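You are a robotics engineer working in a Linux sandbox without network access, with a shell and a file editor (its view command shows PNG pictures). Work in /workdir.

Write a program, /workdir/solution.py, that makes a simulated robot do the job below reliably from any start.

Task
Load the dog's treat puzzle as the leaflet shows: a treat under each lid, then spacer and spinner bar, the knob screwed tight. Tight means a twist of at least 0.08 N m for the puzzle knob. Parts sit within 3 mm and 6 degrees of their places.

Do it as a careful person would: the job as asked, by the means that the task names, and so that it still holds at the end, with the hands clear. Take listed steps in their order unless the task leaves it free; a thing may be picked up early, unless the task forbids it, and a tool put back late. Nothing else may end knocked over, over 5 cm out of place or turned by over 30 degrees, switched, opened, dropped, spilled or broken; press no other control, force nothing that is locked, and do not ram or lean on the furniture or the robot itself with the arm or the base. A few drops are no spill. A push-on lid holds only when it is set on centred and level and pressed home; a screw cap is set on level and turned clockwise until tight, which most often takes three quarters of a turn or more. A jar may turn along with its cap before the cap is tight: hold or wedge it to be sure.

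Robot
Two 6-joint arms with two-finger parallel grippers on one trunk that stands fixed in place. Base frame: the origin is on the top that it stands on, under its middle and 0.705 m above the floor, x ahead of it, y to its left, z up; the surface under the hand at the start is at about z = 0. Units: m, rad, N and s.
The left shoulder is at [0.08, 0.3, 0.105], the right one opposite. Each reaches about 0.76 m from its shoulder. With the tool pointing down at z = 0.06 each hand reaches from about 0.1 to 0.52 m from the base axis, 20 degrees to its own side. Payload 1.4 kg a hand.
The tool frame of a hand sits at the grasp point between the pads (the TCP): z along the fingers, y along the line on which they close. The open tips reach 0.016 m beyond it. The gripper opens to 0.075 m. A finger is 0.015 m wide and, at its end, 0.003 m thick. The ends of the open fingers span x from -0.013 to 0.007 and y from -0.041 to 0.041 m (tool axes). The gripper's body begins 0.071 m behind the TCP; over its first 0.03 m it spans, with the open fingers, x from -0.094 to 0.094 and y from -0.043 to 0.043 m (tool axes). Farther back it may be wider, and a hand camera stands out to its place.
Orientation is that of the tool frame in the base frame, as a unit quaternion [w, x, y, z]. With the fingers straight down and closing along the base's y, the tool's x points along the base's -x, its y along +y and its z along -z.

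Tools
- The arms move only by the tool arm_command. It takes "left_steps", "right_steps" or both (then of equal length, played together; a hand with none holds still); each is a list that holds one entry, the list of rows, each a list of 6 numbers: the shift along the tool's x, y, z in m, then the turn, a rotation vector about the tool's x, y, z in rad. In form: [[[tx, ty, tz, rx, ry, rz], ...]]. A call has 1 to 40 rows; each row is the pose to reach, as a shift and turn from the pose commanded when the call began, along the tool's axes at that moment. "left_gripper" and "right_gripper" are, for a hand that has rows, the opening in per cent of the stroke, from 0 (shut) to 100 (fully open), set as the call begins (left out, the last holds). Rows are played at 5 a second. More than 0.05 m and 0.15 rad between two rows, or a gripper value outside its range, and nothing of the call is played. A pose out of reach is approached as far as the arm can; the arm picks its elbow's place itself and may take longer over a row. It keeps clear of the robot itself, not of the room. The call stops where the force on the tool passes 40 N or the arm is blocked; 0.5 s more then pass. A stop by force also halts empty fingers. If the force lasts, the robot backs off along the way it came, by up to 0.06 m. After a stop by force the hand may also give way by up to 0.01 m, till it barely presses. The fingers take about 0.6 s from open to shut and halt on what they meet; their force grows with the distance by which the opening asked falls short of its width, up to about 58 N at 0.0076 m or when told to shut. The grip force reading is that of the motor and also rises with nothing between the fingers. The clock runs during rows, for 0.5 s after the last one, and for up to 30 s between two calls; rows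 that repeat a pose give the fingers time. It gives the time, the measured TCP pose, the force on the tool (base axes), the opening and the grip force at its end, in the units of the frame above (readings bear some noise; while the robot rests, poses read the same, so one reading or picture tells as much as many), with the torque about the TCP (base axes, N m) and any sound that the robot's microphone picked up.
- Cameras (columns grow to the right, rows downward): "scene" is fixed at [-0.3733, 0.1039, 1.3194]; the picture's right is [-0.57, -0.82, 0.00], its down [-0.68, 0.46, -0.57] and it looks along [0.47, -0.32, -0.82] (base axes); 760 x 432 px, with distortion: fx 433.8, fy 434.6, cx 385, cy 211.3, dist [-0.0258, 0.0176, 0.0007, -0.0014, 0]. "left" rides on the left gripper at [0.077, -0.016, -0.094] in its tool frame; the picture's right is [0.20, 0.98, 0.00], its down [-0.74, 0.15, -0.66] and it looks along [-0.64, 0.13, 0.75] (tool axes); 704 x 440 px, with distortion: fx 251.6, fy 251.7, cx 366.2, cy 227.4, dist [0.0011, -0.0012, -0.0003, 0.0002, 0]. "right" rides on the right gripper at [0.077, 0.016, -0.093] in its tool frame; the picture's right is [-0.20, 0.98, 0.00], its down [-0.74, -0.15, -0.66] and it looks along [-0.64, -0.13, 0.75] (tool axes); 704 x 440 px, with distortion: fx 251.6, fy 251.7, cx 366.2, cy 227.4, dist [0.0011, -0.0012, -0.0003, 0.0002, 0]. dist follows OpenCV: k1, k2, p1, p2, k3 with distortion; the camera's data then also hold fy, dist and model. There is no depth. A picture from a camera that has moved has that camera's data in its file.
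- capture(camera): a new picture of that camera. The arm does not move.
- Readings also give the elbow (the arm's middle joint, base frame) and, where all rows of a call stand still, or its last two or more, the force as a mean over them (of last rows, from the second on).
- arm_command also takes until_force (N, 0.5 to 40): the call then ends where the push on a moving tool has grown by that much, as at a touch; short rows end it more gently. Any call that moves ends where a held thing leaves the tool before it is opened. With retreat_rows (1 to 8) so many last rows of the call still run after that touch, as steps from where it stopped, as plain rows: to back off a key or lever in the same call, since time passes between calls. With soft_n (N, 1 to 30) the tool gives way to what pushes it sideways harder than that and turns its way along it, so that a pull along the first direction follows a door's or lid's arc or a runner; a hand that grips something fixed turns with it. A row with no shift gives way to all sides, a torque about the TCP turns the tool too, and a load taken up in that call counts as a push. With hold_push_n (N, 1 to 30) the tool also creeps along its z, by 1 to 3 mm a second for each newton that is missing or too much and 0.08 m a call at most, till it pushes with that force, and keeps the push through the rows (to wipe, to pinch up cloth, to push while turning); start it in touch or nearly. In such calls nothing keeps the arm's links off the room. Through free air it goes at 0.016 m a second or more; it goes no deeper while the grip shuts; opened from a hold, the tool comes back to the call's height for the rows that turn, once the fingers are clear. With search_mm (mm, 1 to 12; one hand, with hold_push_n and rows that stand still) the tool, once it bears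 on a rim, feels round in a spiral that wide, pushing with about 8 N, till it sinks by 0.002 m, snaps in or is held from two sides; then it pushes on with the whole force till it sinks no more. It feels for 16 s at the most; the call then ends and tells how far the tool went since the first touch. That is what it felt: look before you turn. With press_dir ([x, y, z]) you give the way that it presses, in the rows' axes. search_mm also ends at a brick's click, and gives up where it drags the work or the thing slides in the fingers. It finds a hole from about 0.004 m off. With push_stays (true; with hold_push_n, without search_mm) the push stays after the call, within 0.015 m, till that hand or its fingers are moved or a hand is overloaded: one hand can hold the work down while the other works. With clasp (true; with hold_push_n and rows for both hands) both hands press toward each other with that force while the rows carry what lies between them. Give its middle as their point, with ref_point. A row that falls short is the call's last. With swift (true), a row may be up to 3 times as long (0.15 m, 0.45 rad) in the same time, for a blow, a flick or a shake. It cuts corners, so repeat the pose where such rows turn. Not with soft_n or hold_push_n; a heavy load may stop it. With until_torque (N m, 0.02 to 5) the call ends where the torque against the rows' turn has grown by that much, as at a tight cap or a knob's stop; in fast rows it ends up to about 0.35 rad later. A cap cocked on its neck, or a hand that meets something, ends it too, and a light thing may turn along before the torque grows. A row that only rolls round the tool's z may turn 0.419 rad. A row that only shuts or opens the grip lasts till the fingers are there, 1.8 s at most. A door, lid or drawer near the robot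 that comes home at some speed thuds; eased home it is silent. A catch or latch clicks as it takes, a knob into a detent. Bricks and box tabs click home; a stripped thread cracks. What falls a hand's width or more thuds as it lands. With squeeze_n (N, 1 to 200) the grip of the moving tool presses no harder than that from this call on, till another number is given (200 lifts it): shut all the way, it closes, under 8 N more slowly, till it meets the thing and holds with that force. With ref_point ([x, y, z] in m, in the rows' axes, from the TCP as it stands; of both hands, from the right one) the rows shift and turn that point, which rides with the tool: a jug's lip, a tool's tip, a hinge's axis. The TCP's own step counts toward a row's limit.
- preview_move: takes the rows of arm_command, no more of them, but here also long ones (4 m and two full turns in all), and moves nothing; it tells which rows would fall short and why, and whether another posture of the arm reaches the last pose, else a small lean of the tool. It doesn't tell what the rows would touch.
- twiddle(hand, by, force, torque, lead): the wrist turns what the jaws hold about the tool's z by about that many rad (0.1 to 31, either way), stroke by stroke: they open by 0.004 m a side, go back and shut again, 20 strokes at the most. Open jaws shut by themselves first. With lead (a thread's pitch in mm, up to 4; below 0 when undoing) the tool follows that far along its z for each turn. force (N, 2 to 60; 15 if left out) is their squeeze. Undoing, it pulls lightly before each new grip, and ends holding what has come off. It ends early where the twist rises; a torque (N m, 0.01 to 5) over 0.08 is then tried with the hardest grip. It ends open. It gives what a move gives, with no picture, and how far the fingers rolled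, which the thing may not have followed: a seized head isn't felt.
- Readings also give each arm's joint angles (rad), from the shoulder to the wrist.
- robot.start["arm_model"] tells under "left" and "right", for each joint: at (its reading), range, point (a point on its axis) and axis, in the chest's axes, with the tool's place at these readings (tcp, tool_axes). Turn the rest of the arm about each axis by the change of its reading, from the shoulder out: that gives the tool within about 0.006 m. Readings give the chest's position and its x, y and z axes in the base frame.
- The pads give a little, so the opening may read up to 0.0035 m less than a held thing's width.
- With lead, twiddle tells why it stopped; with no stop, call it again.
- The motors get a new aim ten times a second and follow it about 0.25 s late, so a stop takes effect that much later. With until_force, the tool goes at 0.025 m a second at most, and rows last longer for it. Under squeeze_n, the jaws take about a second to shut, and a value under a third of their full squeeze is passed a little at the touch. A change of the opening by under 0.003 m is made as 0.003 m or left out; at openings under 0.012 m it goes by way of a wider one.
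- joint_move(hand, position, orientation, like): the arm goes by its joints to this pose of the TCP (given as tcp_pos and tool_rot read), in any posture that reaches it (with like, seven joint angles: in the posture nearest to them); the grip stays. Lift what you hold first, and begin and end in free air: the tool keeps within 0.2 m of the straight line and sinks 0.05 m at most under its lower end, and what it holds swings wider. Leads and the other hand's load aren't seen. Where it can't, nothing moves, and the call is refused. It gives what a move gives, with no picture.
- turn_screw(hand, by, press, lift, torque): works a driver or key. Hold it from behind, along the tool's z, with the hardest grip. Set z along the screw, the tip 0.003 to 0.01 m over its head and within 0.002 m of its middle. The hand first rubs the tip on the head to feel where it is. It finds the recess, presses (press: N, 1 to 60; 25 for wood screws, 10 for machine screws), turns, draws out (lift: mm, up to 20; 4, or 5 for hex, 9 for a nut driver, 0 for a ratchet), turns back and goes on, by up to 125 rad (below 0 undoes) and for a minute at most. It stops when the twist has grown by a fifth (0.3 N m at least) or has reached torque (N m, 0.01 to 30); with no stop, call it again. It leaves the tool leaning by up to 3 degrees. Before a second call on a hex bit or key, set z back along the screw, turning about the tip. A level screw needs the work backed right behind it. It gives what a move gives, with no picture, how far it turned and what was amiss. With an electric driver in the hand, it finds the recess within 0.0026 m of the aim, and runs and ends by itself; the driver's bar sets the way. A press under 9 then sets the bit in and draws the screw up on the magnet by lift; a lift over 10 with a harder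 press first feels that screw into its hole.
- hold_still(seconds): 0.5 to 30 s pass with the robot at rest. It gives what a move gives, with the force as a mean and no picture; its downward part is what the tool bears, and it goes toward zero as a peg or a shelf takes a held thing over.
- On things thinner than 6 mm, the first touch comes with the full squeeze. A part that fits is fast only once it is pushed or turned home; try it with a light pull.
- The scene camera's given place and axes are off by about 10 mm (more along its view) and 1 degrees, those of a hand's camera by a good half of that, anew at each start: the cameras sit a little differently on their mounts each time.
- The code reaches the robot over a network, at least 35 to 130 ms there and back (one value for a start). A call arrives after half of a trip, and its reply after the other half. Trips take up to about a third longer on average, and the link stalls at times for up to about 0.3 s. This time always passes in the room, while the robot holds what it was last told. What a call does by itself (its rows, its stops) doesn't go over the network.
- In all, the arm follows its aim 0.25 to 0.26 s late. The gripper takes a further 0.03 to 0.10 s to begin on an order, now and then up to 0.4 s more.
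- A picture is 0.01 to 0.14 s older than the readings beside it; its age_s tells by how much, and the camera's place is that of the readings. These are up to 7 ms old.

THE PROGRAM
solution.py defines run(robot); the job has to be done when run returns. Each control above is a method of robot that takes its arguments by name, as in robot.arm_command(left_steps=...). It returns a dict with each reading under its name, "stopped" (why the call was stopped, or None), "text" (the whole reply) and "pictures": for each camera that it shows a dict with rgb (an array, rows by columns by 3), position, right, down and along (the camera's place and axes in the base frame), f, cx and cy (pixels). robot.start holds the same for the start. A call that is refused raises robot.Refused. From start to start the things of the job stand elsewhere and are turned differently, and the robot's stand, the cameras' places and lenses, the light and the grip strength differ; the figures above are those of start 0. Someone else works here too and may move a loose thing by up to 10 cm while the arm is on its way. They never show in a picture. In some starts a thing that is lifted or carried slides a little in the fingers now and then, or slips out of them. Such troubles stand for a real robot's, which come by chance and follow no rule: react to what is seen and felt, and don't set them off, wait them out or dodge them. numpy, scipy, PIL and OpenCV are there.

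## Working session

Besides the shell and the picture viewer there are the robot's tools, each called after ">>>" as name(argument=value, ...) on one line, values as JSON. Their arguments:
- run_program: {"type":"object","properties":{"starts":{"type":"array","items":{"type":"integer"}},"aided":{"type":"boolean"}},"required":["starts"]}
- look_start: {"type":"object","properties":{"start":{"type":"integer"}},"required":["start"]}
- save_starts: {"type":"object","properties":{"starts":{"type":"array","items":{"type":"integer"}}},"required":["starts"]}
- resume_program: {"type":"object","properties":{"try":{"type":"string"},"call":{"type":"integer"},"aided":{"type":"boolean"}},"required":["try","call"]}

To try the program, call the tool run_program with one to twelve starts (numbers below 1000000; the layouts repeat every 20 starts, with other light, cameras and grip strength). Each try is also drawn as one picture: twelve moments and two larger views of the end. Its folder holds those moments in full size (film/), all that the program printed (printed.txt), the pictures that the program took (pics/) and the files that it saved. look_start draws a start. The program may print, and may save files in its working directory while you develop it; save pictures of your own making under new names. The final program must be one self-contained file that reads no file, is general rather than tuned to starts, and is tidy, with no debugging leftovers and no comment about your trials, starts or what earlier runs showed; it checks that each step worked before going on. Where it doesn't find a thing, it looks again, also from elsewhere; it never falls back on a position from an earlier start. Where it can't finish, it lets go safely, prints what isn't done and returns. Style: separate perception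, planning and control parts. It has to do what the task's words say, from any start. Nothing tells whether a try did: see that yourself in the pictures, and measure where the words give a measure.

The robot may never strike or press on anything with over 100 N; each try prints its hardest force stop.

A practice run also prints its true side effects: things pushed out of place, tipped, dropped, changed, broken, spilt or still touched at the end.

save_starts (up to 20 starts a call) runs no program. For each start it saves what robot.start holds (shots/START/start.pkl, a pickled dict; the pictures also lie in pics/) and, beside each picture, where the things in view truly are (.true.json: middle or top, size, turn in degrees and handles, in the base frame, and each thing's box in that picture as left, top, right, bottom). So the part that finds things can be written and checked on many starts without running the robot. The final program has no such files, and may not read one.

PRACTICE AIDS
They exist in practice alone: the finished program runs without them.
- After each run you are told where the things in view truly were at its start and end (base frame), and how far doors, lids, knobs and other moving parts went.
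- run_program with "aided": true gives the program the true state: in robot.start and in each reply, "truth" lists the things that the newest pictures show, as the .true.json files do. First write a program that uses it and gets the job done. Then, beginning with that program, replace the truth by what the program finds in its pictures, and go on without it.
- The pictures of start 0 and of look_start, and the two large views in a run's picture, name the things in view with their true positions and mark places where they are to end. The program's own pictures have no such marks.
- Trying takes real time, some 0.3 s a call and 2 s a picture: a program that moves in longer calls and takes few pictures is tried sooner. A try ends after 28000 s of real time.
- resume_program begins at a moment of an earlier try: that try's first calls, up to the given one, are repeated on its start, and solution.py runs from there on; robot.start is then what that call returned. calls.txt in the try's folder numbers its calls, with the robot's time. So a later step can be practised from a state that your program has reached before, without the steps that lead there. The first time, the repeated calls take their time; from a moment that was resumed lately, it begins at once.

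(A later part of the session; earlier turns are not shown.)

```bash
cd /workdir && ls -la . src dev && wc -l src/*.py && cat src/00_head.py src/10_geometry.py src/20_shapes.py
```

```text
.:
total 44
drwxr-xr-x  9 agent agent 4096 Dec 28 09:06 .
drwxr-xr-x 22 root  root  4096 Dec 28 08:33 ..
drwxr-xr-x  3 agent agent 4096 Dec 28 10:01 dev
drwxr-xr-x  2 agent agent 4096 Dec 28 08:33 pics
drwxr-xr-x 19 agent agent 4096 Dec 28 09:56 runs
drwxr-xr-x 22 agent agent 4096 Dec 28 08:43 shots
-rw-r--r--  1 agent agent 7922 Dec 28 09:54 solution.py
drwxr-xr-x  2 agent agent 4096 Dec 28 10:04 src
drwxr-xr-x  3 agent agent 4096 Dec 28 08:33 start0
drwxr-xr-x  2 agent agent 4096 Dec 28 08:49 view

dev:
total 78768
drwxr-xr-x 3 agent agent     4096 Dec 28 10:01 .
drwxr-xr-x 9 agent agent     4096 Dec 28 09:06 ..
-rw-r--r-- 1 agent agent      907 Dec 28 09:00 an1.py
-rw-r--r-- 1 agent agent     1164 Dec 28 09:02 an2.py
-rw-r--r-- 1 agent agent     1171 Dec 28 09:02 an3.py
-rw-r--r-- 1 agent agent     1382 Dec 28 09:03 an4.py
-rw-r--r-- 1 agent agent     1726 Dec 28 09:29 an5.py
-rw-r--r-- 1 agent agent     1855 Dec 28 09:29 an6.py
-rw-r--r-- 1 agent agent      822 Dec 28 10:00 an7.py
-rw-r--r-- 1 agent agent     1108 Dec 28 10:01 an8.py
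-rw-r--r-- 1 agent agent     4064 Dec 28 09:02 ba.py
-rw-r--r-- 1 agent agent     2403 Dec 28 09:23 bas.py
-rw-r--r-- 1 agent agent     1940 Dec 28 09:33 cal4.py
-rw-r--r-- 1 agent agent     2565 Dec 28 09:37 det4.py
-rw-r--r-- 1 agent agent     1812 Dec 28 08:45 ex1.py
-rw-r--r-- 1 agent agent     3646 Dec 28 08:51 ex2.py
-rw-r--r-- 1 agent agent     3526 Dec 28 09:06 ex3.py
-rw-r--r-- 1 agent agent     1665 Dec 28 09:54 ex4.py
-rw-r--r-- 1 agent agent     1433 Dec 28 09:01 geo.py
-rw-r--r-- 1 agent agent     1654 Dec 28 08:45 kin.py
-rw-r--r-- 1 agent agent    61528 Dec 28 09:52 layouts.json
-rw-r--r-- 1 agent agent     1568 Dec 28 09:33 lib.py
-rw-r--r-- 1 agent agent      324 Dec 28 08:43 mont.py
-rw-r--r-- 1 agent agent 80372720 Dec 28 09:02 obs.pkl
-rw-r--r-- 1 agent agent   113277 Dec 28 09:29 obs5.pkl
-rw-r--r-- 1 agent agent     2379 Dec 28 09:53 plan20.py
-rw-r--r-- 1 agent agent      607 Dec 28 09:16 show.py
drwxr-xr-x 2 agent agent     4096 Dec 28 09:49 src_v0

src:
total 120
drwxr-xr-x 2 agent agent  4096 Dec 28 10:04 .
drwxr-xr-x 9 agent agent  4096 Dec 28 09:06 ..
-rw-r--r-- 1 agent agent   558 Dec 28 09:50 00_head.py
-rw-r--r-- 1 agent agent  6016 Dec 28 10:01 10_geometry.py
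-rw-r--r-- 1 agent agent 11077 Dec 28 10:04 20_shapes.py
-rw-r--r-- 1 agent agent 10278 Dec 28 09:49 30_fit.py
-rw-r--r-- 1 agent agent  6052 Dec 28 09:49 35_calibration.py
-rw-r--r-- 1 agent agent  5493 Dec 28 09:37 37_search.py
-rw-r--r-- 1 agent agent 12865 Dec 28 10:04 40_scene.py
-rw-r--r-- 1 agent agent 18033 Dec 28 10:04 50_planning.py
-rw-r--r-- 1 agent agent  7710 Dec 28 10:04 60_control.py
-rw-r--r-- 1 agent agent 13824 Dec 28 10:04 70_job.py
   15 src/00_head.py
  148 src/10_geometry.py
  245 src/20_shapes.py
  196 src/30_fit.py
  119 src/35_calibration.py
   97 src/37_search.py
  246 src/40_scene.py
  315 src/50_planning.py
  152 src/60_control.py
  299 src/70_job.py
 1832 total
"""Load the dog's treat puzzle: treats, lids, spacer, spinner bar and knob, in the leaflet's order.

The file has five parts: geometry, the shapes of the things, perception, planning and control.
The hand cameras fit the known shapes to the edges in their pictures. The puzzle doubles as the
target on which the arms' joint readings are calibrated.
"""

from dataclasses import dataclass, field
from functools import cached_property, lru_cache

import cv2
import numpy as np
from scipy.spatial import ConvexHull
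from scipy.spatial.transform import Rotation

# ----------------------------------------------------------------------------
# Geometry: poses are 4 x 4 matrices in the robot's base frame
# ----------------------------------------------------------------------------

UP = np.array([0.0, 0.0, 1.0])
DOWN = np.diag([-1.0, 1.0, -1.0])       # tool axes with the fingers straight down


def unit(v):
    v = np.asarray(v, float)
    return v / np.maximum(np.linalg.norm(v, axis=-1, keepdims=True), 1e-12)


def wrap(angle, period=2 * np.pi):
    return (angle + period / 2) % period - period / 2


def turn(rotvec):
    rotvec = np.array(rotvec, float)
    return Rotation.from_rotvec(rotvec.reshape(-1, 3)).as_matrix().reshape(rotvec.shape + (3,))


def rotvec_of(rot):
    return Rotation.from_matrix(rot).as_rotvec()


def turn_z(angle):
    return turn(np.multiply.outer(angle, UP))


def turn_onto(a, b):
    """The smallest rotation that takes direction a to direction b."""
    a, b = unit(a), unit(b)
    axis = np.cross(a, b)
    return turn(unit(axis) * np.arctan2(np.linalg.norm(axis), a @ b))


def pose(rot=np.eye(3), pos=np.zeros(3)):
    rot, pos = np.asarray(rot, float), np.asarray(pos, float)
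    out = np.zeros(np.broadcast_shapes(rot.shape[:-2], pos.shape[:-1]) + (4, 4))
    out[..., :3, :3], out[..., :3, 3], out[..., 3, 3] = rot, pos, 1.0
    return out


def inverse(frame):
    rot = np.swapaxes(frame[..., :3, :3], -1, -2)
    return pose(rot, -np.einsum("...ij,...j->...i", rot, frame[..., :3, 3]))


def apply(frame, points):
    """Points (n, 3) taken from the frame, or from a stack of frames, to its parent."""
    return np.asarray(points) @ np.swapaxes(frame[..., :3, :3], -1, -2) + frame[..., None, :3, 3]


def shifted(frame, offset):
    out = np.array(frame)
    out[..., :3, 3] += offset
    return out


def nudged(frame, step):
    """The frame shifted by step[:3] and turned about its own origin by step[3:]."""
    return pose(turn(step[3:]) @ frame[:3, :3], frame[:3, 3] + step[:3])


def step_between(a, b):
    """The step for which nudged(a, step) is b."""
    return np.r_[b[:3, 3] - a[:3, 3], rotvec_of(b[:3, :3] @ a[:3, :3].T)]


def between(a, b, count):
    """Evenly spaced poses after a, up to and including b."""
    step = step_between(a, b)
    share = np.arange(1, count + 1)[:, None] / count
    return pose(turn(share * step[3:]) @ a[:3, :3], a[:3, 3] + share * step[:3])


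def tilt_of(frame):
    return np.arccos(np.clip(frame[..., 2, 2], -1.0, 1.0))


def yaw_of(frame):
    rot = turn_onto(frame[:3, 2], UP) @ frame[:3, :3]
    return np.arctan2(rot[1, 0], rot[0, 0])


def gap_xy(a, b):
    return np.linalg.norm(np.asarray(a)[..., :2] - np.asarray(b)[..., :2], axis=-1)


def pose_gap(frames, frame):
    """How far poses are from a given one, in metres, with 0.1 m for a radian."""
    cosine = (np.einsum("...ij,ij->...", frames[..., :3, :3], frame[:3, :3]) - 1.0) / 2
    return np.linalg.norm(frames[..., :3, 3] - frame[:3, 3], axis=-1) + 0.1 * np.arccos(np.clip(cosine, -1.0, 1.0))


class Kinematics:
    """Forward and inverse kinematics of one arm, from the robot's own description."""

    JOINTS = [0, 1, 3, 4, 5, 6]
    SQUARE = np.array([0.0, 0.0, np.pi / 2, np.pi / 2, np.pi / 2, 0.0])   # upper arm up, tool down

    def __init__(self, start, side):
        model, chest = start["arm_model"][side], np.array(start["chest position"])
        self.limits = np.array(model["range"])[self.JOINTS]
        self.zero = np.array(model["at"])[self.JOINTS]
        self.points = np.array(model["point"])[self.JOINTS] + chest
        self.axes = unit(np.array(model["axis"])[self.JOINTS])
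        self.home = pose(turn(rotvec_of(np.array(model["tool_axes"]).T)), np.array(model["tcp"]) + chest)
        links = self.links(self.SQUARE)
        self.points = np.array([apply(link, [p])[0] for link, p in zip(links, self.points)])
        self.axes = np.round([link[:3, :3] @ a for link, a in zip(links, self.axes)])
        self.home = pose(DOWN, (links[5] @ self.home)[:3, 3])
        self.zero = self.SQUARE
        self.base = np.r_[self.points[0, :2], 0.0]
        self.wrist = np.r_[self.points[5, :2], self.points[4, 2]]

    def links(self, q):
        """How far each link has moved from its place in the square posture: (..., 6, 4, 4)."""
        q = np.asarray(q, float)
        rot = turn((q - self.zero)[..., None] * self.axes)
        out = pose(rot, self.points - np.einsum("...ij,...j->...i", rot, self.points))
        for joint in range(1, 6):
            out[..., joint, :, :] = out[..., joint - 1, :, :] @ out[..., joint, :, :]
        return out

    def forward(self, q):
        return self.links(q)[..., 5, :, :] @ self.home

    def solve(self, tools):
        """Joint angles (elbow up) for a stack of tool poses; NaN where they are out of reach."""
        move = np.reshape(tools, (-1, 4, 4)) @ inverse(self.home)
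        wrist = apply(move, [self.wrist])[:, 0] - self.base
        swing = np.arctan2(wrist[:, 1], wrist[:, 0])
        rot = turn_z(-swing) @ move[:, :3, :3]
        pitch = np.arctan2(rot[:, 0, 2], rot[:, 2, 2])
        side = -np.arcsin(np.clip(rot[:, 1, 2], -1.0, 1.0))
        roll = np.arctan2(rot[:, 1, 0], rot[:, 1, 1])
        upper, fore = self.points[2] - self.points[1], self.points[3] - self.points[2]
        a, b, drop = np.linalg.norm(upper), np.linalg.norm(fore), self.points[3, 2] - self.wrist[2]
        out = np.hypot(wrist[:, 0], wrist[:, 1]) + drop * np.sin(pitch) - (self.points[1, 0] - self.base[0])
        high = wrist[:, 2] + drop * np.cos(pitch) - self.points[1, 2]
        cosine = (out ** 2 + high ** 2 - a * a - b * b) / (2 * a * b)
        bend = np.arccos(np.where(np.abs(cosine) < 1.0, cosine, np.nan))
        shoulder = np.arctan2(out, high) - np.arctan2(b * np.sin(bend), a + b * np.cos(bend))
        elbow = bend - np.arctan2(fore[0], fore[2])
        q = np.c_[swing, shoulder, elbow, pitch - shoulder - elbow, side, roll] * self.axes.sum(axis=1)
        return (q + self.zero).reshape(np.shape(tools)[:-2] + (6,))


# ----------------------------------------------------------------------------
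# The shapes of the things
# ----------------------------------------------------------------------------

MM = 1e-3


@dataclass(frozen=True)
class Colour:
    """A paint as ranges of lightness, saturation and hue (degrees); see View for the units."""

    lightness: tuple
    saturation: tuple
    hue: tuple = (-180, 180)

    def likeness(self, tones):
        def within(value, limits, soft):
            return np.clip(np.minimum(value - limits[0], limits[1] - value) / soft + 1.0, 0.0, 1.0)

        middle = np.mean(self.hue)
        hue = middle + wrap(np.degrees(np.arctan2(tones[..., 2], tones[..., 1])) - middle, 360.0)
        return (within(tones[..., 0], self.lightness, 12.0) * within(hue, self.hue, 7.0)
                * within(np.hypot(tones[..., 1], tones[..., 2]), self.saturation, 10.0))


BEECH = Colour((50, 100), (15, 60), (74, 100))
DOWEL = Colour((30, 100), (14, 62), (68, 100))
RED = Colour((15, 85), (30, 150), (15, 40))
BLUE = Colour((10, 85), (22, 150), (-105, -60))
GREEN = Colour((15, 90), (20, 150), (125, 165))
YELLOW = Colour((45, 100), (46, 150), (85, 108))
ORANGE = Colour((35, 90), (38, 150), (50, 72))
BROWN = Colour((8, 60), (30, 80), (34, 52))
BLACK = Colour((0, 45), (0, 16))
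GREY = Colour((0, 60), (0, 18))
STEEL = Colour((20, 100), (0, 18))
WHITE = Colour((45, 100), (0, 10))
TABLE = Colour((25, 85), (25, 80), (42, 78))


def ring(radius, sides=32, phase=0.0):
    angle = phase + 2 * np.pi * np.arange(sides) / sides
    return radius * np.c_[np.cos(angle), np.sin(angle)]


def oblong(half_x, half_y):
    return np.array([[1, 1], [-1, 1], [-1, -1], [1, -1]]) * [half_x, half_y]


def at_height(outline, height):
    return np.c_[outline, np.full(len(outline), height)]


def prism(outline, low, high):
    return np.r_[at_height(outline, low), at_height(outline, high)]


def barrel(radius, low, high, bevel):
    return np.r_[prism(ring(radius), low + bevel, high - bevel), prism(ring(radius - bevel), low, high)]


class Solid:
    """A convex body, given by its corners in millimetres. One with no colour only hides others."""

    def __init__(self, corners, colour=None):
        hull = ConvexHull(np.asarray(corners) * MM)
        face, corner = np.nonzero(hull.neighbors > np.arange(len(hull.neighbors))[:, None])
        other = hull.neighbors[face, corner]
        bent = np.sum(hull.equations[face, :3] * hull.equations[other, :3], axis=1) < 1.0 - 1e-9
        ends = hull.simplices[face[:, None], (corner[:, None] + [1, 2]) % 3]
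        self.colour, self.corners = colour, hull.points[hull.vertices]
        self.planes = np.unique(np.round(hull.equations, 9), axis=0)
        self.edges = hull.points[ends[bent]]
        self.sides = hull.equations[np.c_[face, other][bent]]

    def outline(self, eye):
        """The silhouette's edges, each with a direction that points off the body."""
        facing = self.sides @ np.r_[eye, 1.0] > 0
        edges = self.edges[facing[:, 0] != facing[:, 1]]
        return edges, edges[:, 0] - self.corners.mean(axis=0)

    def distance(self, points):
        """A lower bound of the distance to the body; negative inside it."""
        return np.max(points @ self.planes[:, :3].T + self.planes[:, 3], axis=-1)

    def hides(self, eye, points, margin):
        start = self.planes @ np.r_[eye, 1.0] - margin
        slope = (points - eye) @ self.planes[:, :3].T
        cross = -start / np.where(np.abs(slope) < 1e-12, 1e-12, slope)
        enter = np.max(np.where(slope < 0, cross, 0.0), axis=1)
        return enter < np.minimum(np.min(np.where(slope < 0, np.inf, cross), axis=1), 0.998)


class Rim:
    """The border of a level face, in millimetres: that of a hole in it, or its outer one."""

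    def __init__(self, outline, height, colour, hole=True, up=1.0):
        corners = at_height(outline, height) * MM
        self.colour, self.up = colour, up
        self.edges = np.stack([corners, np.roll(corners, -1, axis=0)], axis=1)
        self.away = (corners - corners.mean(axis=0)) * (-1.0 if hole else 1.0)

    def outline(self, eye):
        sight = unit(eye - self.edges[:, 0])[:, 2] * self.up > 0.25
        return self.edges[sight], self.away[sight]


@dataclass(eq=False)
class Shape:
    solids: list
    rims: list = field(default_factory=list)

    def __post_init__(self):
        self.corners = np.concatenate([solid.corners for solid in self.solids])

    @cached_property
    def skin(self):
        """Points along the edges, some millimetres apart."""
        edges = np.concatenate([solid.edges for solid in self.solids])
        points = np.concatenate([np.linspace(a, b, 2 + int(np.linalg.norm(b - a) / (9 * MM))) for a, b in edges])
        points = points[np.argsort(-np.linalg.norm(points - self.corners.mean(axis=0), axis=1))]
        return points[np.unique(np.floor(points / (7 * MM)), axis=0, return_index=True)[1]]


# The puzzle's frame lies in the middle of its top, with x toward the leaflet and y to the left.
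PUZZLE_HEIGHT = 36 * MM
BOARD_HEIGHT = 9 * MM
POST_TOP = 61 * MM
WELL_DEPTH = 30 * MM
PLUG_LENGTH = 9 * MM
WELLS = {   # middle, radius to the corners, number of sides, direction of the first corner
    "hexagonal": ((49.8, -62.0), 22.8, 6, np.pi / 6),
    "triangular": ((44.8, 62.0), 32.6, 3, 0.0),
    "square": ((-49.8, -62.0), 26.6, 4, np.pi / 4),
    "round": ((-49.8, 62.0), 21.0, 32, 0.0),
}
BLOCK = Solid(prism(oblong(100, 120), -36, 0))
POST = Solid(barrel(4, -1, 61, 0.8), STEEL)
LEAFLET = Shape([Solid([[x, y, z] for x, z in [(122, -36), (257, 231), (318, -36)] for y in (-211, 211)])])
PUZZLE = Shape([BLOCK, POST], [Rim(oblong(100, 120), 0, BEECH, hole=False)]
               + [Rim(middle + ring(*outline), 0, BEECH) for middle, *outline in WELLS.values()])

# A finger in the tool's frame, with y counted outward from its pad.
FINGER_BLADE = np.array([[5.5, -0.3, 15], [-7, -0.7, 12], [6.3, 1.9, 13.5], [-7, 1.3, 12],
                         [7, 6.5, -14], [7, 0, -14], [-66.7, 3, -52.5], [7, 3, -56]])
FINGER_BACK = np.array([[7, 6.5, -14], [0, 3, -14], [7.2, 21.7, -51.2], [3, 26, -61],
                        [4, 5, -66], [-50, 5, -66], [-50, 20, -66]])
PALM = Solid(prism(oblong(47, 66) - [37, 0], -100, -59))
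BODY = Solid(prism(oblong(51, 49) - [41, 0], -100, -59))
CAMERAS = {side: Solid(prism(oblong(46, 19) + [56, y], -125, -71)) for side, y in [("left", -19), ("right", 19)]}
WRIST = Solid(prism(ring(42, 8) - [44, 0], -200, -100))
FULL_OPENING = 75 * MM

# The robot's own stand, in the base frame: the trunk's pole and the arms' feet.
STAND = [Solid(prism(ring(42, 12), 0, 900))] + [
    Solid(prism(outline + [60, y], 0, height))
    for y in (-300, 300) for outline, height in [(ring(50, 16), 150), (oblong(38, 102), 26)]]


@lru_cache(maxsize=None)
def gripper(opening):
    """The gripper's shape at this opening."""
    return Shape([Solid((corners + [0, opening / MM / 2, 0]) * [1, side, 1], GREY)
                  for corners in (FINGER_BLADE, FINGER_BACK) for side in (-1, 1)] + [PALM])


@dataclass(eq=False)
class Kind:
    """A kind of part. Its frame lies in its middle, with z up along its axis; lengths are in metres."""

    name: str
    shape: Shape
    paint: tuple                # its usual saturation and hue
    patch: np.ndarray           # the outline that it roughly covers in a picture laid out from above
    turns: int                  # in how many positions round its axis it looks the same; 0 for all
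    width: float                # across the place where it is gripped
    hold: float                 # the height of that place in its frame
    depth: float                # how far beyond the TCP the pads take that place
    squeeze: float = 25.0
    flats: int = 0              # from how many sides flat faces can be gripped; 0 for a round grip
    topple: float = 10.0        # degrees of tilt from which it surely falls back on its base

    @property
    def foot(self):
        return -self.shape.corners[:, 2].min()


def lid(name, colour, paint, flange):
    _, radius, sides, phase = WELLS[name]
    plug = radius - 1.7 / np.cos(np.pi / sides)
    shape = Shape([Solid(prism(ring(flange, sides, phase), -8.5, -4.5), colour),
                   Solid(prism(ring(plug, sides, phase), -17.5, -8), colour),
                   Solid(np.r_[prism(ring(9), -4.5, 16), at_height(ring(7.5), 17.5)], DOWEL)])
    return Kind(name + " lid", shape, paint, ring(26 * MM), sides % 32, 18 * MM, 6.5 * MM, 7.5 * MM)


def bores(radius, height, colour):
    return [Rim(ring(radius), height, colour), Rim(ring(radius), -height, colour, up=-1.0)]


LIDS = {"triangular": lid("triangular", YELLOW, (65, 94), 41.0),
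        "hexagonal": lid("hexagonal", GREEN, (62, 145), 27.5),
        "round": lid("round", RED, (85, 31), 25.0),
        "square": lid("square", BLUE, (70, -79), 32.5)}
TREAT = Kind("treat",
             Shape([Solid(np.r_[prism(oblong(9.5, 6.5), -6, 6), prism(oblong(6.5, 9.5), -6, 6),
                                prism(oblong(6.5, 6.5), -9, 9)], BROWN)]),
             (56, 42), ring(12 * MM), 4, 19 * MM, 3 * MM, 11.5 * MM, squeeze=4.5, flats=4, topple=20.0)
SPACER = Kind("spacer", Shape([Solid(barrel(12, -18, 18, 1), DOWEL)], bores(4.5, 18, DOWEL)),
              (40, 82), oblong(21 * MM, 12 * MM), 0, 24 * MM, 5 * MM, 7 * MM, topple=18.0)
BAR = Kind("spinner bar", Shape([Solid(prism(oblong(85, 13), -6, 6), ORANGE)], bores(4.5, 6, ORANGE)),
           (70, 62), oblong(85 * MM, 15 * MM), 2, 26 * MM, 0.0, 11.5 * MM, flats=2, topple=0.0)
KNOB = Kind("knob", Shape([Solid(prism(ring(14.5, 12), -8, 8), BLACK)]),
            (0, 0), ring(16 * MM), 0, 28 * MM, 0.0, 11 * MM, topple=30.0)
KINDS = [TREAT, *LIDS.values(), SPACER, BAR, KNOB]


@dataclass(eq=False)
class Task:
    """A step of the leaflet: a kind of part and its place in the puzzle's frame."""

    name: str
    kind: Kind
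    place: np.ndarray
    entry: float                # how far above that place the part begins to go in
    release: float = 0.0        # how far above that place it is let go
    cavity: Solid = None        # the well that takes it


def leaflet_steps():
    def at(middle, height, yaw=0.0):
        return pose(turn_z(yaw), np.r_[np.multiply(middle, MM), height])

    spacer, bar, knob = 2 * SPACER.foot, 2 * BAR.foot, 2 * KNOB.foot
    steps = [Task(f"treat in the {name} well", TREAT, at(middle, TREAT.foot - WELL_DEPTH), WELL_DEPTH, WELL_DEPTH,
                  Solid(prism(middle + ring(*outline), -100, 100)))
             for name, (middle, *outline) in WELLS.items()]
    steps += [Task(f"{name} lid", LIDS[name], at(middle, LIDS[name].foot - PLUG_LENGTH), PLUG_LENGTH)
              for name, (middle, *_) in WELLS.items()]
    return steps + [Task("spacer", SPACER, at((0, 0), spacer / 2), POST_TOP),
                    Task("spinner bar", BAR, at((0, 0), spacer + bar / 2, np.pi / 2), POST_TOP - spacer),
                    Task("knob", KNOB, at((0, 0), spacer + bar + knob / 2), POST_TOP - spacer - bar,
                         POST_TOP - spacer - bar)]
```

```bash
cd /workdir && cat src/30_fit.py src/35_calibration.py
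```

```text
# ----------------------------------------------------------------------------
# Perception: fitting a shape to the edges in a picture
# ----------------------------------------------------------------------------

TONE_WEIGHTS = np.array([0.7, 1.0, 1.0])
EDGE_BIAS = 0.25        # pixels by which all edges of a thing may seem to lie too far out or in


def spread_of(shift, spin):
    """The covariance of a pose from the standard deviations of its shift (m) and turn (degrees)."""
    return np.diag(np.r_[np.broadcast_to(shift, 3), np.radians(np.broadcast_to(spin, 3))] ** 2)


def turned_spread(rot, spread):
    both = np.kron(np.eye(2), rot)
    return both @ spread @ both.T


def camera_of(picture):
    axes = np.c_[picture["right"], picture["down"], picture["along"]]
    return pose(turn(rotvec_of(axes)), picture["position"])


class View:
    """A picture with its camera's pose. Its tones are CIELAB with a and b freed of the shading."""

    def __init__(self, picture, camera):
        smooth = cv2.GaussianBlur(picture["rgb"].astype(np.float32) / 255, (0, 0), 0.7)
        self.tones = cv2.cvtColor(smooth, cv2.COLOR_RGB2Lab)
        self.tones[..., 1:] *= 100.0 / (np.maximum(self.tones[..., :1], 15.0) + 16.0)
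        self.size = np.array(smooth.shape[1::-1])
        self.focal = np.array([picture["f"], picture["fy"]])
        self.centre = np.array([picture["cx"], picture["cy"]])
        self.lens = np.array(picture["dist"], float)
        self.camera = camera
        self.screens = []       # (shape, pose) of what may hide things

    @property
    def eye(self):
        return self.camera[:3, 3]

    def project(self, points):
        local = (points - self.eye) @ self.camera[:3, :3]
        flat = np.clip(local[..., :2] / np.maximum(local[..., 2:], 1e-3), -3.0, 3.0)
        square = np.minimum(np.sum(flat ** 2, axis=-1, keepdims=True), 4.0)
        k1, k2, p1, p2, _ = self.lens
        flat = flat * (1 + k1 * square + k2 * square ** 2 + 2 * (flat @ [p2, p1])[..., None]) + square * [p2, p1]
        return flat * self.focal + self.centre

    def colours(self, pixels):
        grid = pixels.reshape(len(pixels), -1, 2).astype(np.float32)
        tones = cv2.remap(self.tones, grid, None, cv2.INTER_LINEAR, borderMode=cv2.BORDER_REPLICATE)
        return tones.reshape(pixels.shape[:-1] + (3,))

    def frames(self, pixels, border=4):
        return np.all((pixels > border) & (pixels < self.size - border), axis=-1)

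    def open_pixels(self):
        """A mask of the pixels that no screen covers."""
        covered = np.zeros(self.size[::-1], np.uint8)
        for shape, frame in self.screens:
            for solid in shape.solids:
                ends = apply(frame, solid.edges.reshape(-1, 3)).reshape(-1, 2, 3)
                points = np.concatenate(np.linspace(ends[:, 0], ends[:, 1], 9))
                points = points[(points - self.eye) @ self.camera[:3, 2] > 0.02]
                if len(points) > 2:
                    cv2.fillConvexPoly(covered, cv2.convexHull(self.project(points).astype(np.int32)), 1)
        return cv2.dilate(covered, np.ones((5, 5), np.uint8)) == 0

    def shows(self, points, own=None):
        """Which points are in the picture and not hidden, other than by their own shape."""
        seen = self.frames(self.project(points))
        for shape, frame in self.screens:
            if shape is own:
                continue
            eye, local = apply(inverse(frame), [self.eye])[0], apply(inverse(frame), points)
            for solid in shape.solids:
                seen &= ~solid.hides(eye, local, 1.0 * MM)
        return seen


class Contour:
    """Points along the visible outline of a shape, and how they move in the picture with its pose."""

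    def __init__(self, view, shape, frame):
        eye = apply(inverse(frame), [view.eye])[0]
        extent = np.ptp(shape.corners, axis=0).max() / np.linalg.norm(eye)
        spacing = np.clip(extent / 40, 1.5 / view.focal[0], 5.0 / view.focal[0])
        self.pieces = [piece for piece in shape.solids + shape.rims if piece.colour]
        points, along, away, owner = self.sample(eye, spacing)
        free = np.ones(len(points), bool)
        for solid in shape.solids:
            own = np.array([piece is solid for piece in self.pieces])[owner]
            seam = np.array([isinstance(piece, Solid) and piece.colour == solid.colour for piece in self.pieces])[owner]
            free &= own | ~solid.hides(eye, points + seam[:, None] * (points - eye), -0.05 * MM)
        points, owner = apply(frame, points[free]), owner[free]
        along, away = along[free] @ frame[:3, :3].T, away[free] @ frame[:3, :3].T
        seen = view.shows(points, shape)
        self.share = seen.sum() / max(len(seen), 1)
        self.points, self.owner, along, away = points[seen], owner[seen], along[seen], away[seen]

        across = unit(np.cross(self.points - view.eye, along))
        across *= np.where(np.sum(across * away, axis=1) < 0, -1.0, 1.0)[:, None]
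        self.pixels = view.project(self.points)
        self.tangents = unit(view.project(self.points + 1e-4 * along) - self.pixels)
        normals = self.tangents[:, ::-1] * [1, -1]
        gain = np.sum((view.project(self.points + 1e-4 * across) - self.pixels) * normals, axis=1)[:, None] / 1e-4
        self.normals = normals * np.sign(gain)
        self.motion = np.abs(gain) * np.c_[across, np.cross(self.points - frame[:3, 3], across)]

    def sample(self, eye, spacing):
        parts = []
        for index, piece in enumerate(self.pieces):
            edges, away = piece.outline(eye)
            length = np.linalg.norm(unit(edges[:, 0] - eye) - unit(edges[:, 1] - eye), axis=1)
            spots = np.arange(spacing / 2, length.sum(), spacing)
            which = np.searchsorted(np.cumsum(length), spots)
            share = (np.cumsum(length)[which] - spots) / length[which]
            run = edges[which, 0] - edges[which, 1]
            parts.append((edges[which, 1] + share[:, None] * run, unit(run), away[which], np.full(len(which), index)))
        return [np.concatenate(column) for column in zip(*parts)]

    def edges(self, view, reach):
        """The best few edges across each point, within reach: their offsets (pixels) and merits."""
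        steps = np.arange(-np.ceil(reach) - 3.0, np.ceil(reach) + 3.1, 0.5)
        line = self.pixels[:, None] + steps[:, None] * self.normals[:, None]
        before, tones, after = (view.colours(line + k * self.tangents[:, None]) for k in (-1.0, 0.0, 1.0))
        tones = (before + tones + after) / 3
        rise = np.linalg.norm((tones[:, 7:-3] - tones[:, 3:-7]) * TONE_WEIGHTS, axis=2)
        slant = np.linalg.norm((after - before)[:, 6:-6] * TONE_WEIGHTS, axis=2)
        like = np.zeros(tones.shape[:2])
        for index, piece in enumerate(self.pieces):
            like[self.owner == index] = piece.colour.likeness(tones[self.owner == index])
        last, peak, following = rise[:, :-2], rise[:, 1:-1], rise[:, 2:]
        merit = (peak ** 2 / (peak ** 2 + 3.0 ** 2 + 3.0 * slant ** 2) * (peak >= last) * (peak > following)
                 * like[:, 2:-10] * (1.0 - 0.35 * like[:, 11:-1]))
        offset = steps[6:-6] + 0.25 * (following - last) / np.maximum(2 * peak - last - following, 1e-6)
        best = np.argsort(-merit, axis=1)[:, :4]
        return np.take_along_axis(offset, best, 1).clip(-99, 99), np.take_along_axis(merit, best, 1)


@dataclass
class Match:
    pose: np.ndarray
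    information: np.ndarray     # what the picture alone tells about the pose
    support: float = 0.0        # mean merit of the edges that lie on the visible outline
    share: float = 0.0          # how much of the outline is in view
    count: int = 0


def blend(frame, spread, match):
    """A pose and its covariance after taking in a match, and how much the match surprised (chi squared)."""
    weight = np.linalg.solve(np.eye(6) + match.information @ spread, match.information)
    step = step_between(frame, match.pose)
    return nudged(frame, spread @ weight @ step), spread - spread @ weight @ spread, step @ weight @ step


def fit(view, shape, start, spread, rounds=4):
    """The pose near start at which the shape's outline lies best on the picture's edges."""
    rng = np.random.default_rng(0)
    prior = np.zeros((7, 7))
    prior[:6, :6], prior[6, 6] = np.linalg.inv(spread), EDGE_BIAS ** -2
    frame, search = start, spread
    for _ in range(rounds):
        contour = Contour(view, shape, frame)
        if len(contour.points) < 10:
            return Match(start, np.zeros((6, 6)))
        doubt = np.sqrt(np.quantile(np.sum(contour.motion @ search * contour.motion, axis=1), 0.8))
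        offset, merit = contour.edges(view, np.clip(2.5 * doubt, 2.5, 45.0))
        motion = np.c_[contour.motion, np.ones(len(offset))]
        back = np.r_[step_between(frame, start), 0.0]

        def pulls(steps, width):
            return merit * np.exp(-0.5 * ((offset - (steps @ motion.T)[..., None]) / width) ** 2)

        def worth(steps, width):
            return pulls(steps, width).max(axis=2).sum(axis=1) - np.sum((steps - back) @ prior * (steps - back), axis=1)

        steps, widest = np.zeros((1, 7)), np.clip(doubt / 3, 1.0, 5.0)
        if doubt > 2.0:
            drawn = np.c_[rng.normal(size=(300, 6)) @ np.linalg.cholesky(search).T, np.zeros(300)]
            steps = np.r_[steps, drawn[np.argsort(-worth(drawn, widest))[:12]]]
        for width in np.geomspace(widest, max(widest / 4, 0.6), 6):
            pull = pulls(steps, width)
            scale = 1.0 / (pull.sum(axis=2) + 0.25) / width ** 2
            data = np.swapaxes(motion * (pull.sum(axis=2) * scale)[..., None], 1, 2) @ motion
            wish = ((pull * offset).sum(axis=2) * scale) @ motion + prior @ back
            steps = np.linalg.solve(data + prior, wish[..., None])[..., 0]
        best = np.argmax(worth(steps, width))
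        frame, data = nudged(frame, steps[best, :6]), data[best]
        search = np.linalg.inv(np.linalg.inv(search) * 9 + data[:6, :6] * 0.002)
    information = data[:6, :6] - np.outer(data[:6, 6], data[6, :6]) / (data[6, 6] + prior[6, 6])
    support = pulls(steps[best][None], 1.0).max(axis=2).mean()
    return Match(frame, information, support, contour.share, len(offset))


# ----------------------------------------------------------------------------
# Perception: calibrating the arms on the puzzle and the cameras on the fingers
# ----------------------------------------------------------------------------

SIDES = ("left", "right")
VIEW_DOUBT = spread_of(0.5 * MM, 0.15)      # what no calibration tells about a camera's pose


def tool_reading(reply, side):
    w, x, y, z = reply[side + "_tool_rot"]
    return pose(Rotation.from_quat([x, y, z, w]).as_matrix(), reply[side + "_tcp_pos"])


class Calibration:
    """A Kalman filter over each arm's joint offsets, foot and camera seat, and the puzzle's pose."""

    ARM = {"left": np.arange(0, 18), "right": np.arange(18, 36)}
    SEAT = {side: slots[12:] for side, slots in ARM.items()}
    PUZZLE = np.arange(36, 42)

    def __init__(self, start):
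        self.arms = {side: Kinematics(start, side) for side in SIDES}
        self.homes = {side: np.r_[0.0, self.arms[side].solve(tool_reading(start, side))[1:]] for side in SIDES}
        self.seats = {side: inverse(tool_reading(start, side)) @ camera_of(start["pictures"][side]) for side in SIDES}
        arm = np.r_[np.radians([0.8, 0.8, 0.8, 2.5, 2.5, 3.0]) ** 2,
                    np.diag(spread_of(2.5 * MM, [0.4, 0.4, 0.01])), np.diag(spread_of(5 * MM, 0.5))]
        self.state, self.spread = np.zeros(42), np.diag(np.r_[arm, arm, np.zeros(6)])
        self.origin = None

    @property
    def puzzle(self):
        return nudged(self.origin, self.state[self.PUZZLE])

    def faults(self, side, state=None):
        """The arm's joint offsets, and the displacement that brings its tool back home in spite of them."""
        offsets, foot, _ = (self.state if state is None else state)[self.ARM[side]].reshape(3, 6)
        read, true = self.arms[side].forward([self.homes[side], self.homes[side] + offsets])[:, :3, 3]
        return offsets, nudged(pose(pos=read), foot) @ pose(pos=-true)

    def tool(self, side, joints, state=None):
        offsets, foot = self.faults(side, state)
        return foot @ self.arms[side].forward(joints + offsets)

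    def joints(self, side, tools):
        """The joint readings at which the tool truly has these poses."""
        offsets, foot = self.faults(side)
        return self.arms[side].solve(inverse(foot) @ tools) - offsets

    def seat(self, side, state=None):
        state = self.state if state is None else state
        return nudged(self.seats[side], state[self.SEAT[side]])

    def camera(self, side, joints, state=None):
        return self.tool(side, joints, state) @ self.seat(side, state)

    def joints_behind(self, side, picture):
        """The joint readings that go with a picture."""
        return self.arms[side].solve(camera_of(picture) @ inverse(self.seats[side]))

    def place_puzzle(self, frame):
        """Forget where the puzzle stood; it is now somewhere near this pose."""
        self.origin = pose(turn_z(yaw_of(frame)), np.r_[frame[:2, 3], PUZZLE_HEIGHT])
        self.state[self.PUZZLE] = self.spread[self.PUZZLE] = self.spread[:, self.PUZZLE] = 0.0
        self.spread[np.ix_(self.PUZZLE, self.PUZZLE)] = spread_of([0.04, 0.04, 0.001], [0.1, 0.1, 10.0])

    def loosen_puzzle(self, shift, spin):
        """Allow for the puzzle having been pushed a little."""
        self.spread[np.ix_(self.PUZZLE, self.PUZZLE)] += spread_of([shift, shift, 0.0], [0.0, 0.0, spin])

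    def linearise(self, seen, slots, state):
        """How the pose seen(state) moves with these entries of the state."""
        slope, middle = np.zeros((6, len(state))), seen(state)
        for slot in slots:
            slope[:, slot] = step_between(middle, seen(state + 1e-5 * (np.arange(len(state)) == slot))) / 1e-5
        return slope

    def doubt(self, side, joints, frame):
        """How far a thing at this pose may seem displaced through the faults of the arm's calibration."""
        camera, seat = self.camera(side, joints), self.SEAT[side]
        slope = self.linearise(lambda state: camera @ inverse(self.camera(side, joints, state)) @ frame,
                               self.ARM[side], self.state)
        return slope @ self.spread @ slope.T + slope[:, seat] @ VIEW_DOUBT @ slope[:, seat].T

    def learn(self, side, seen, slots, measure):
        """Update the state from measure(expected pose, its covariance), which gives a Match or None.

        Returns the likeliest pose of the target in that picture, or None."""
        state, seat = self.state, self.SEAT[side]
        slope = self.linearise(seen, slots, state)
        noise = slope[:, seat] @ VIEW_DOUBT @ slope[:, seat].T
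        expected = slope @ self.spread @ slope.T + noise
        match = measure(seen(state), expected)
        if match is None:
            return None
        likeliest = blend(seen(state), expected, match)[0]
        for _ in range(3):
            slope = self.linearise(seen, slots, state)
            expected = slope @ self.spread @ slope.T + noise
            gain = self.spread @ slope.T @ np.linalg.solve(np.eye(6) + match.information @ expected, match.information)
            state = self.state + gain @ (step_between(seen(state), match.pose) + slope @ (state - self.state))
        spread = self.spread - gain @ slope @ self.spread
        self.state, self.spread = state, (spread + spread.T) / 2
        return likeliest

    def learn_seat(self, side, joints, measure):
        camera = self.camera(side, joints)
        self.learn(side, lambda state: camera @ inverse(self.seat(side, state)), self.SEAT[side], measure)

    def learn_arm(self, side, joints, measure):
        """Learn from a sight of the puzzle. Returns where the camera then truly stood, or None."""
        camera = self.camera(side, joints)

        def seen(state):
            return camera @ inverse(self.camera(side, joints, state)) @ nudged(self.origin, state[self.PUZZLE])

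        puzzle = self.learn(side, seen, np.r_[self.ARM[side], self.PUZZLE], measure)
        return None if puzzle is None else self.puzzle @ inverse(puzzle) @ camera
```

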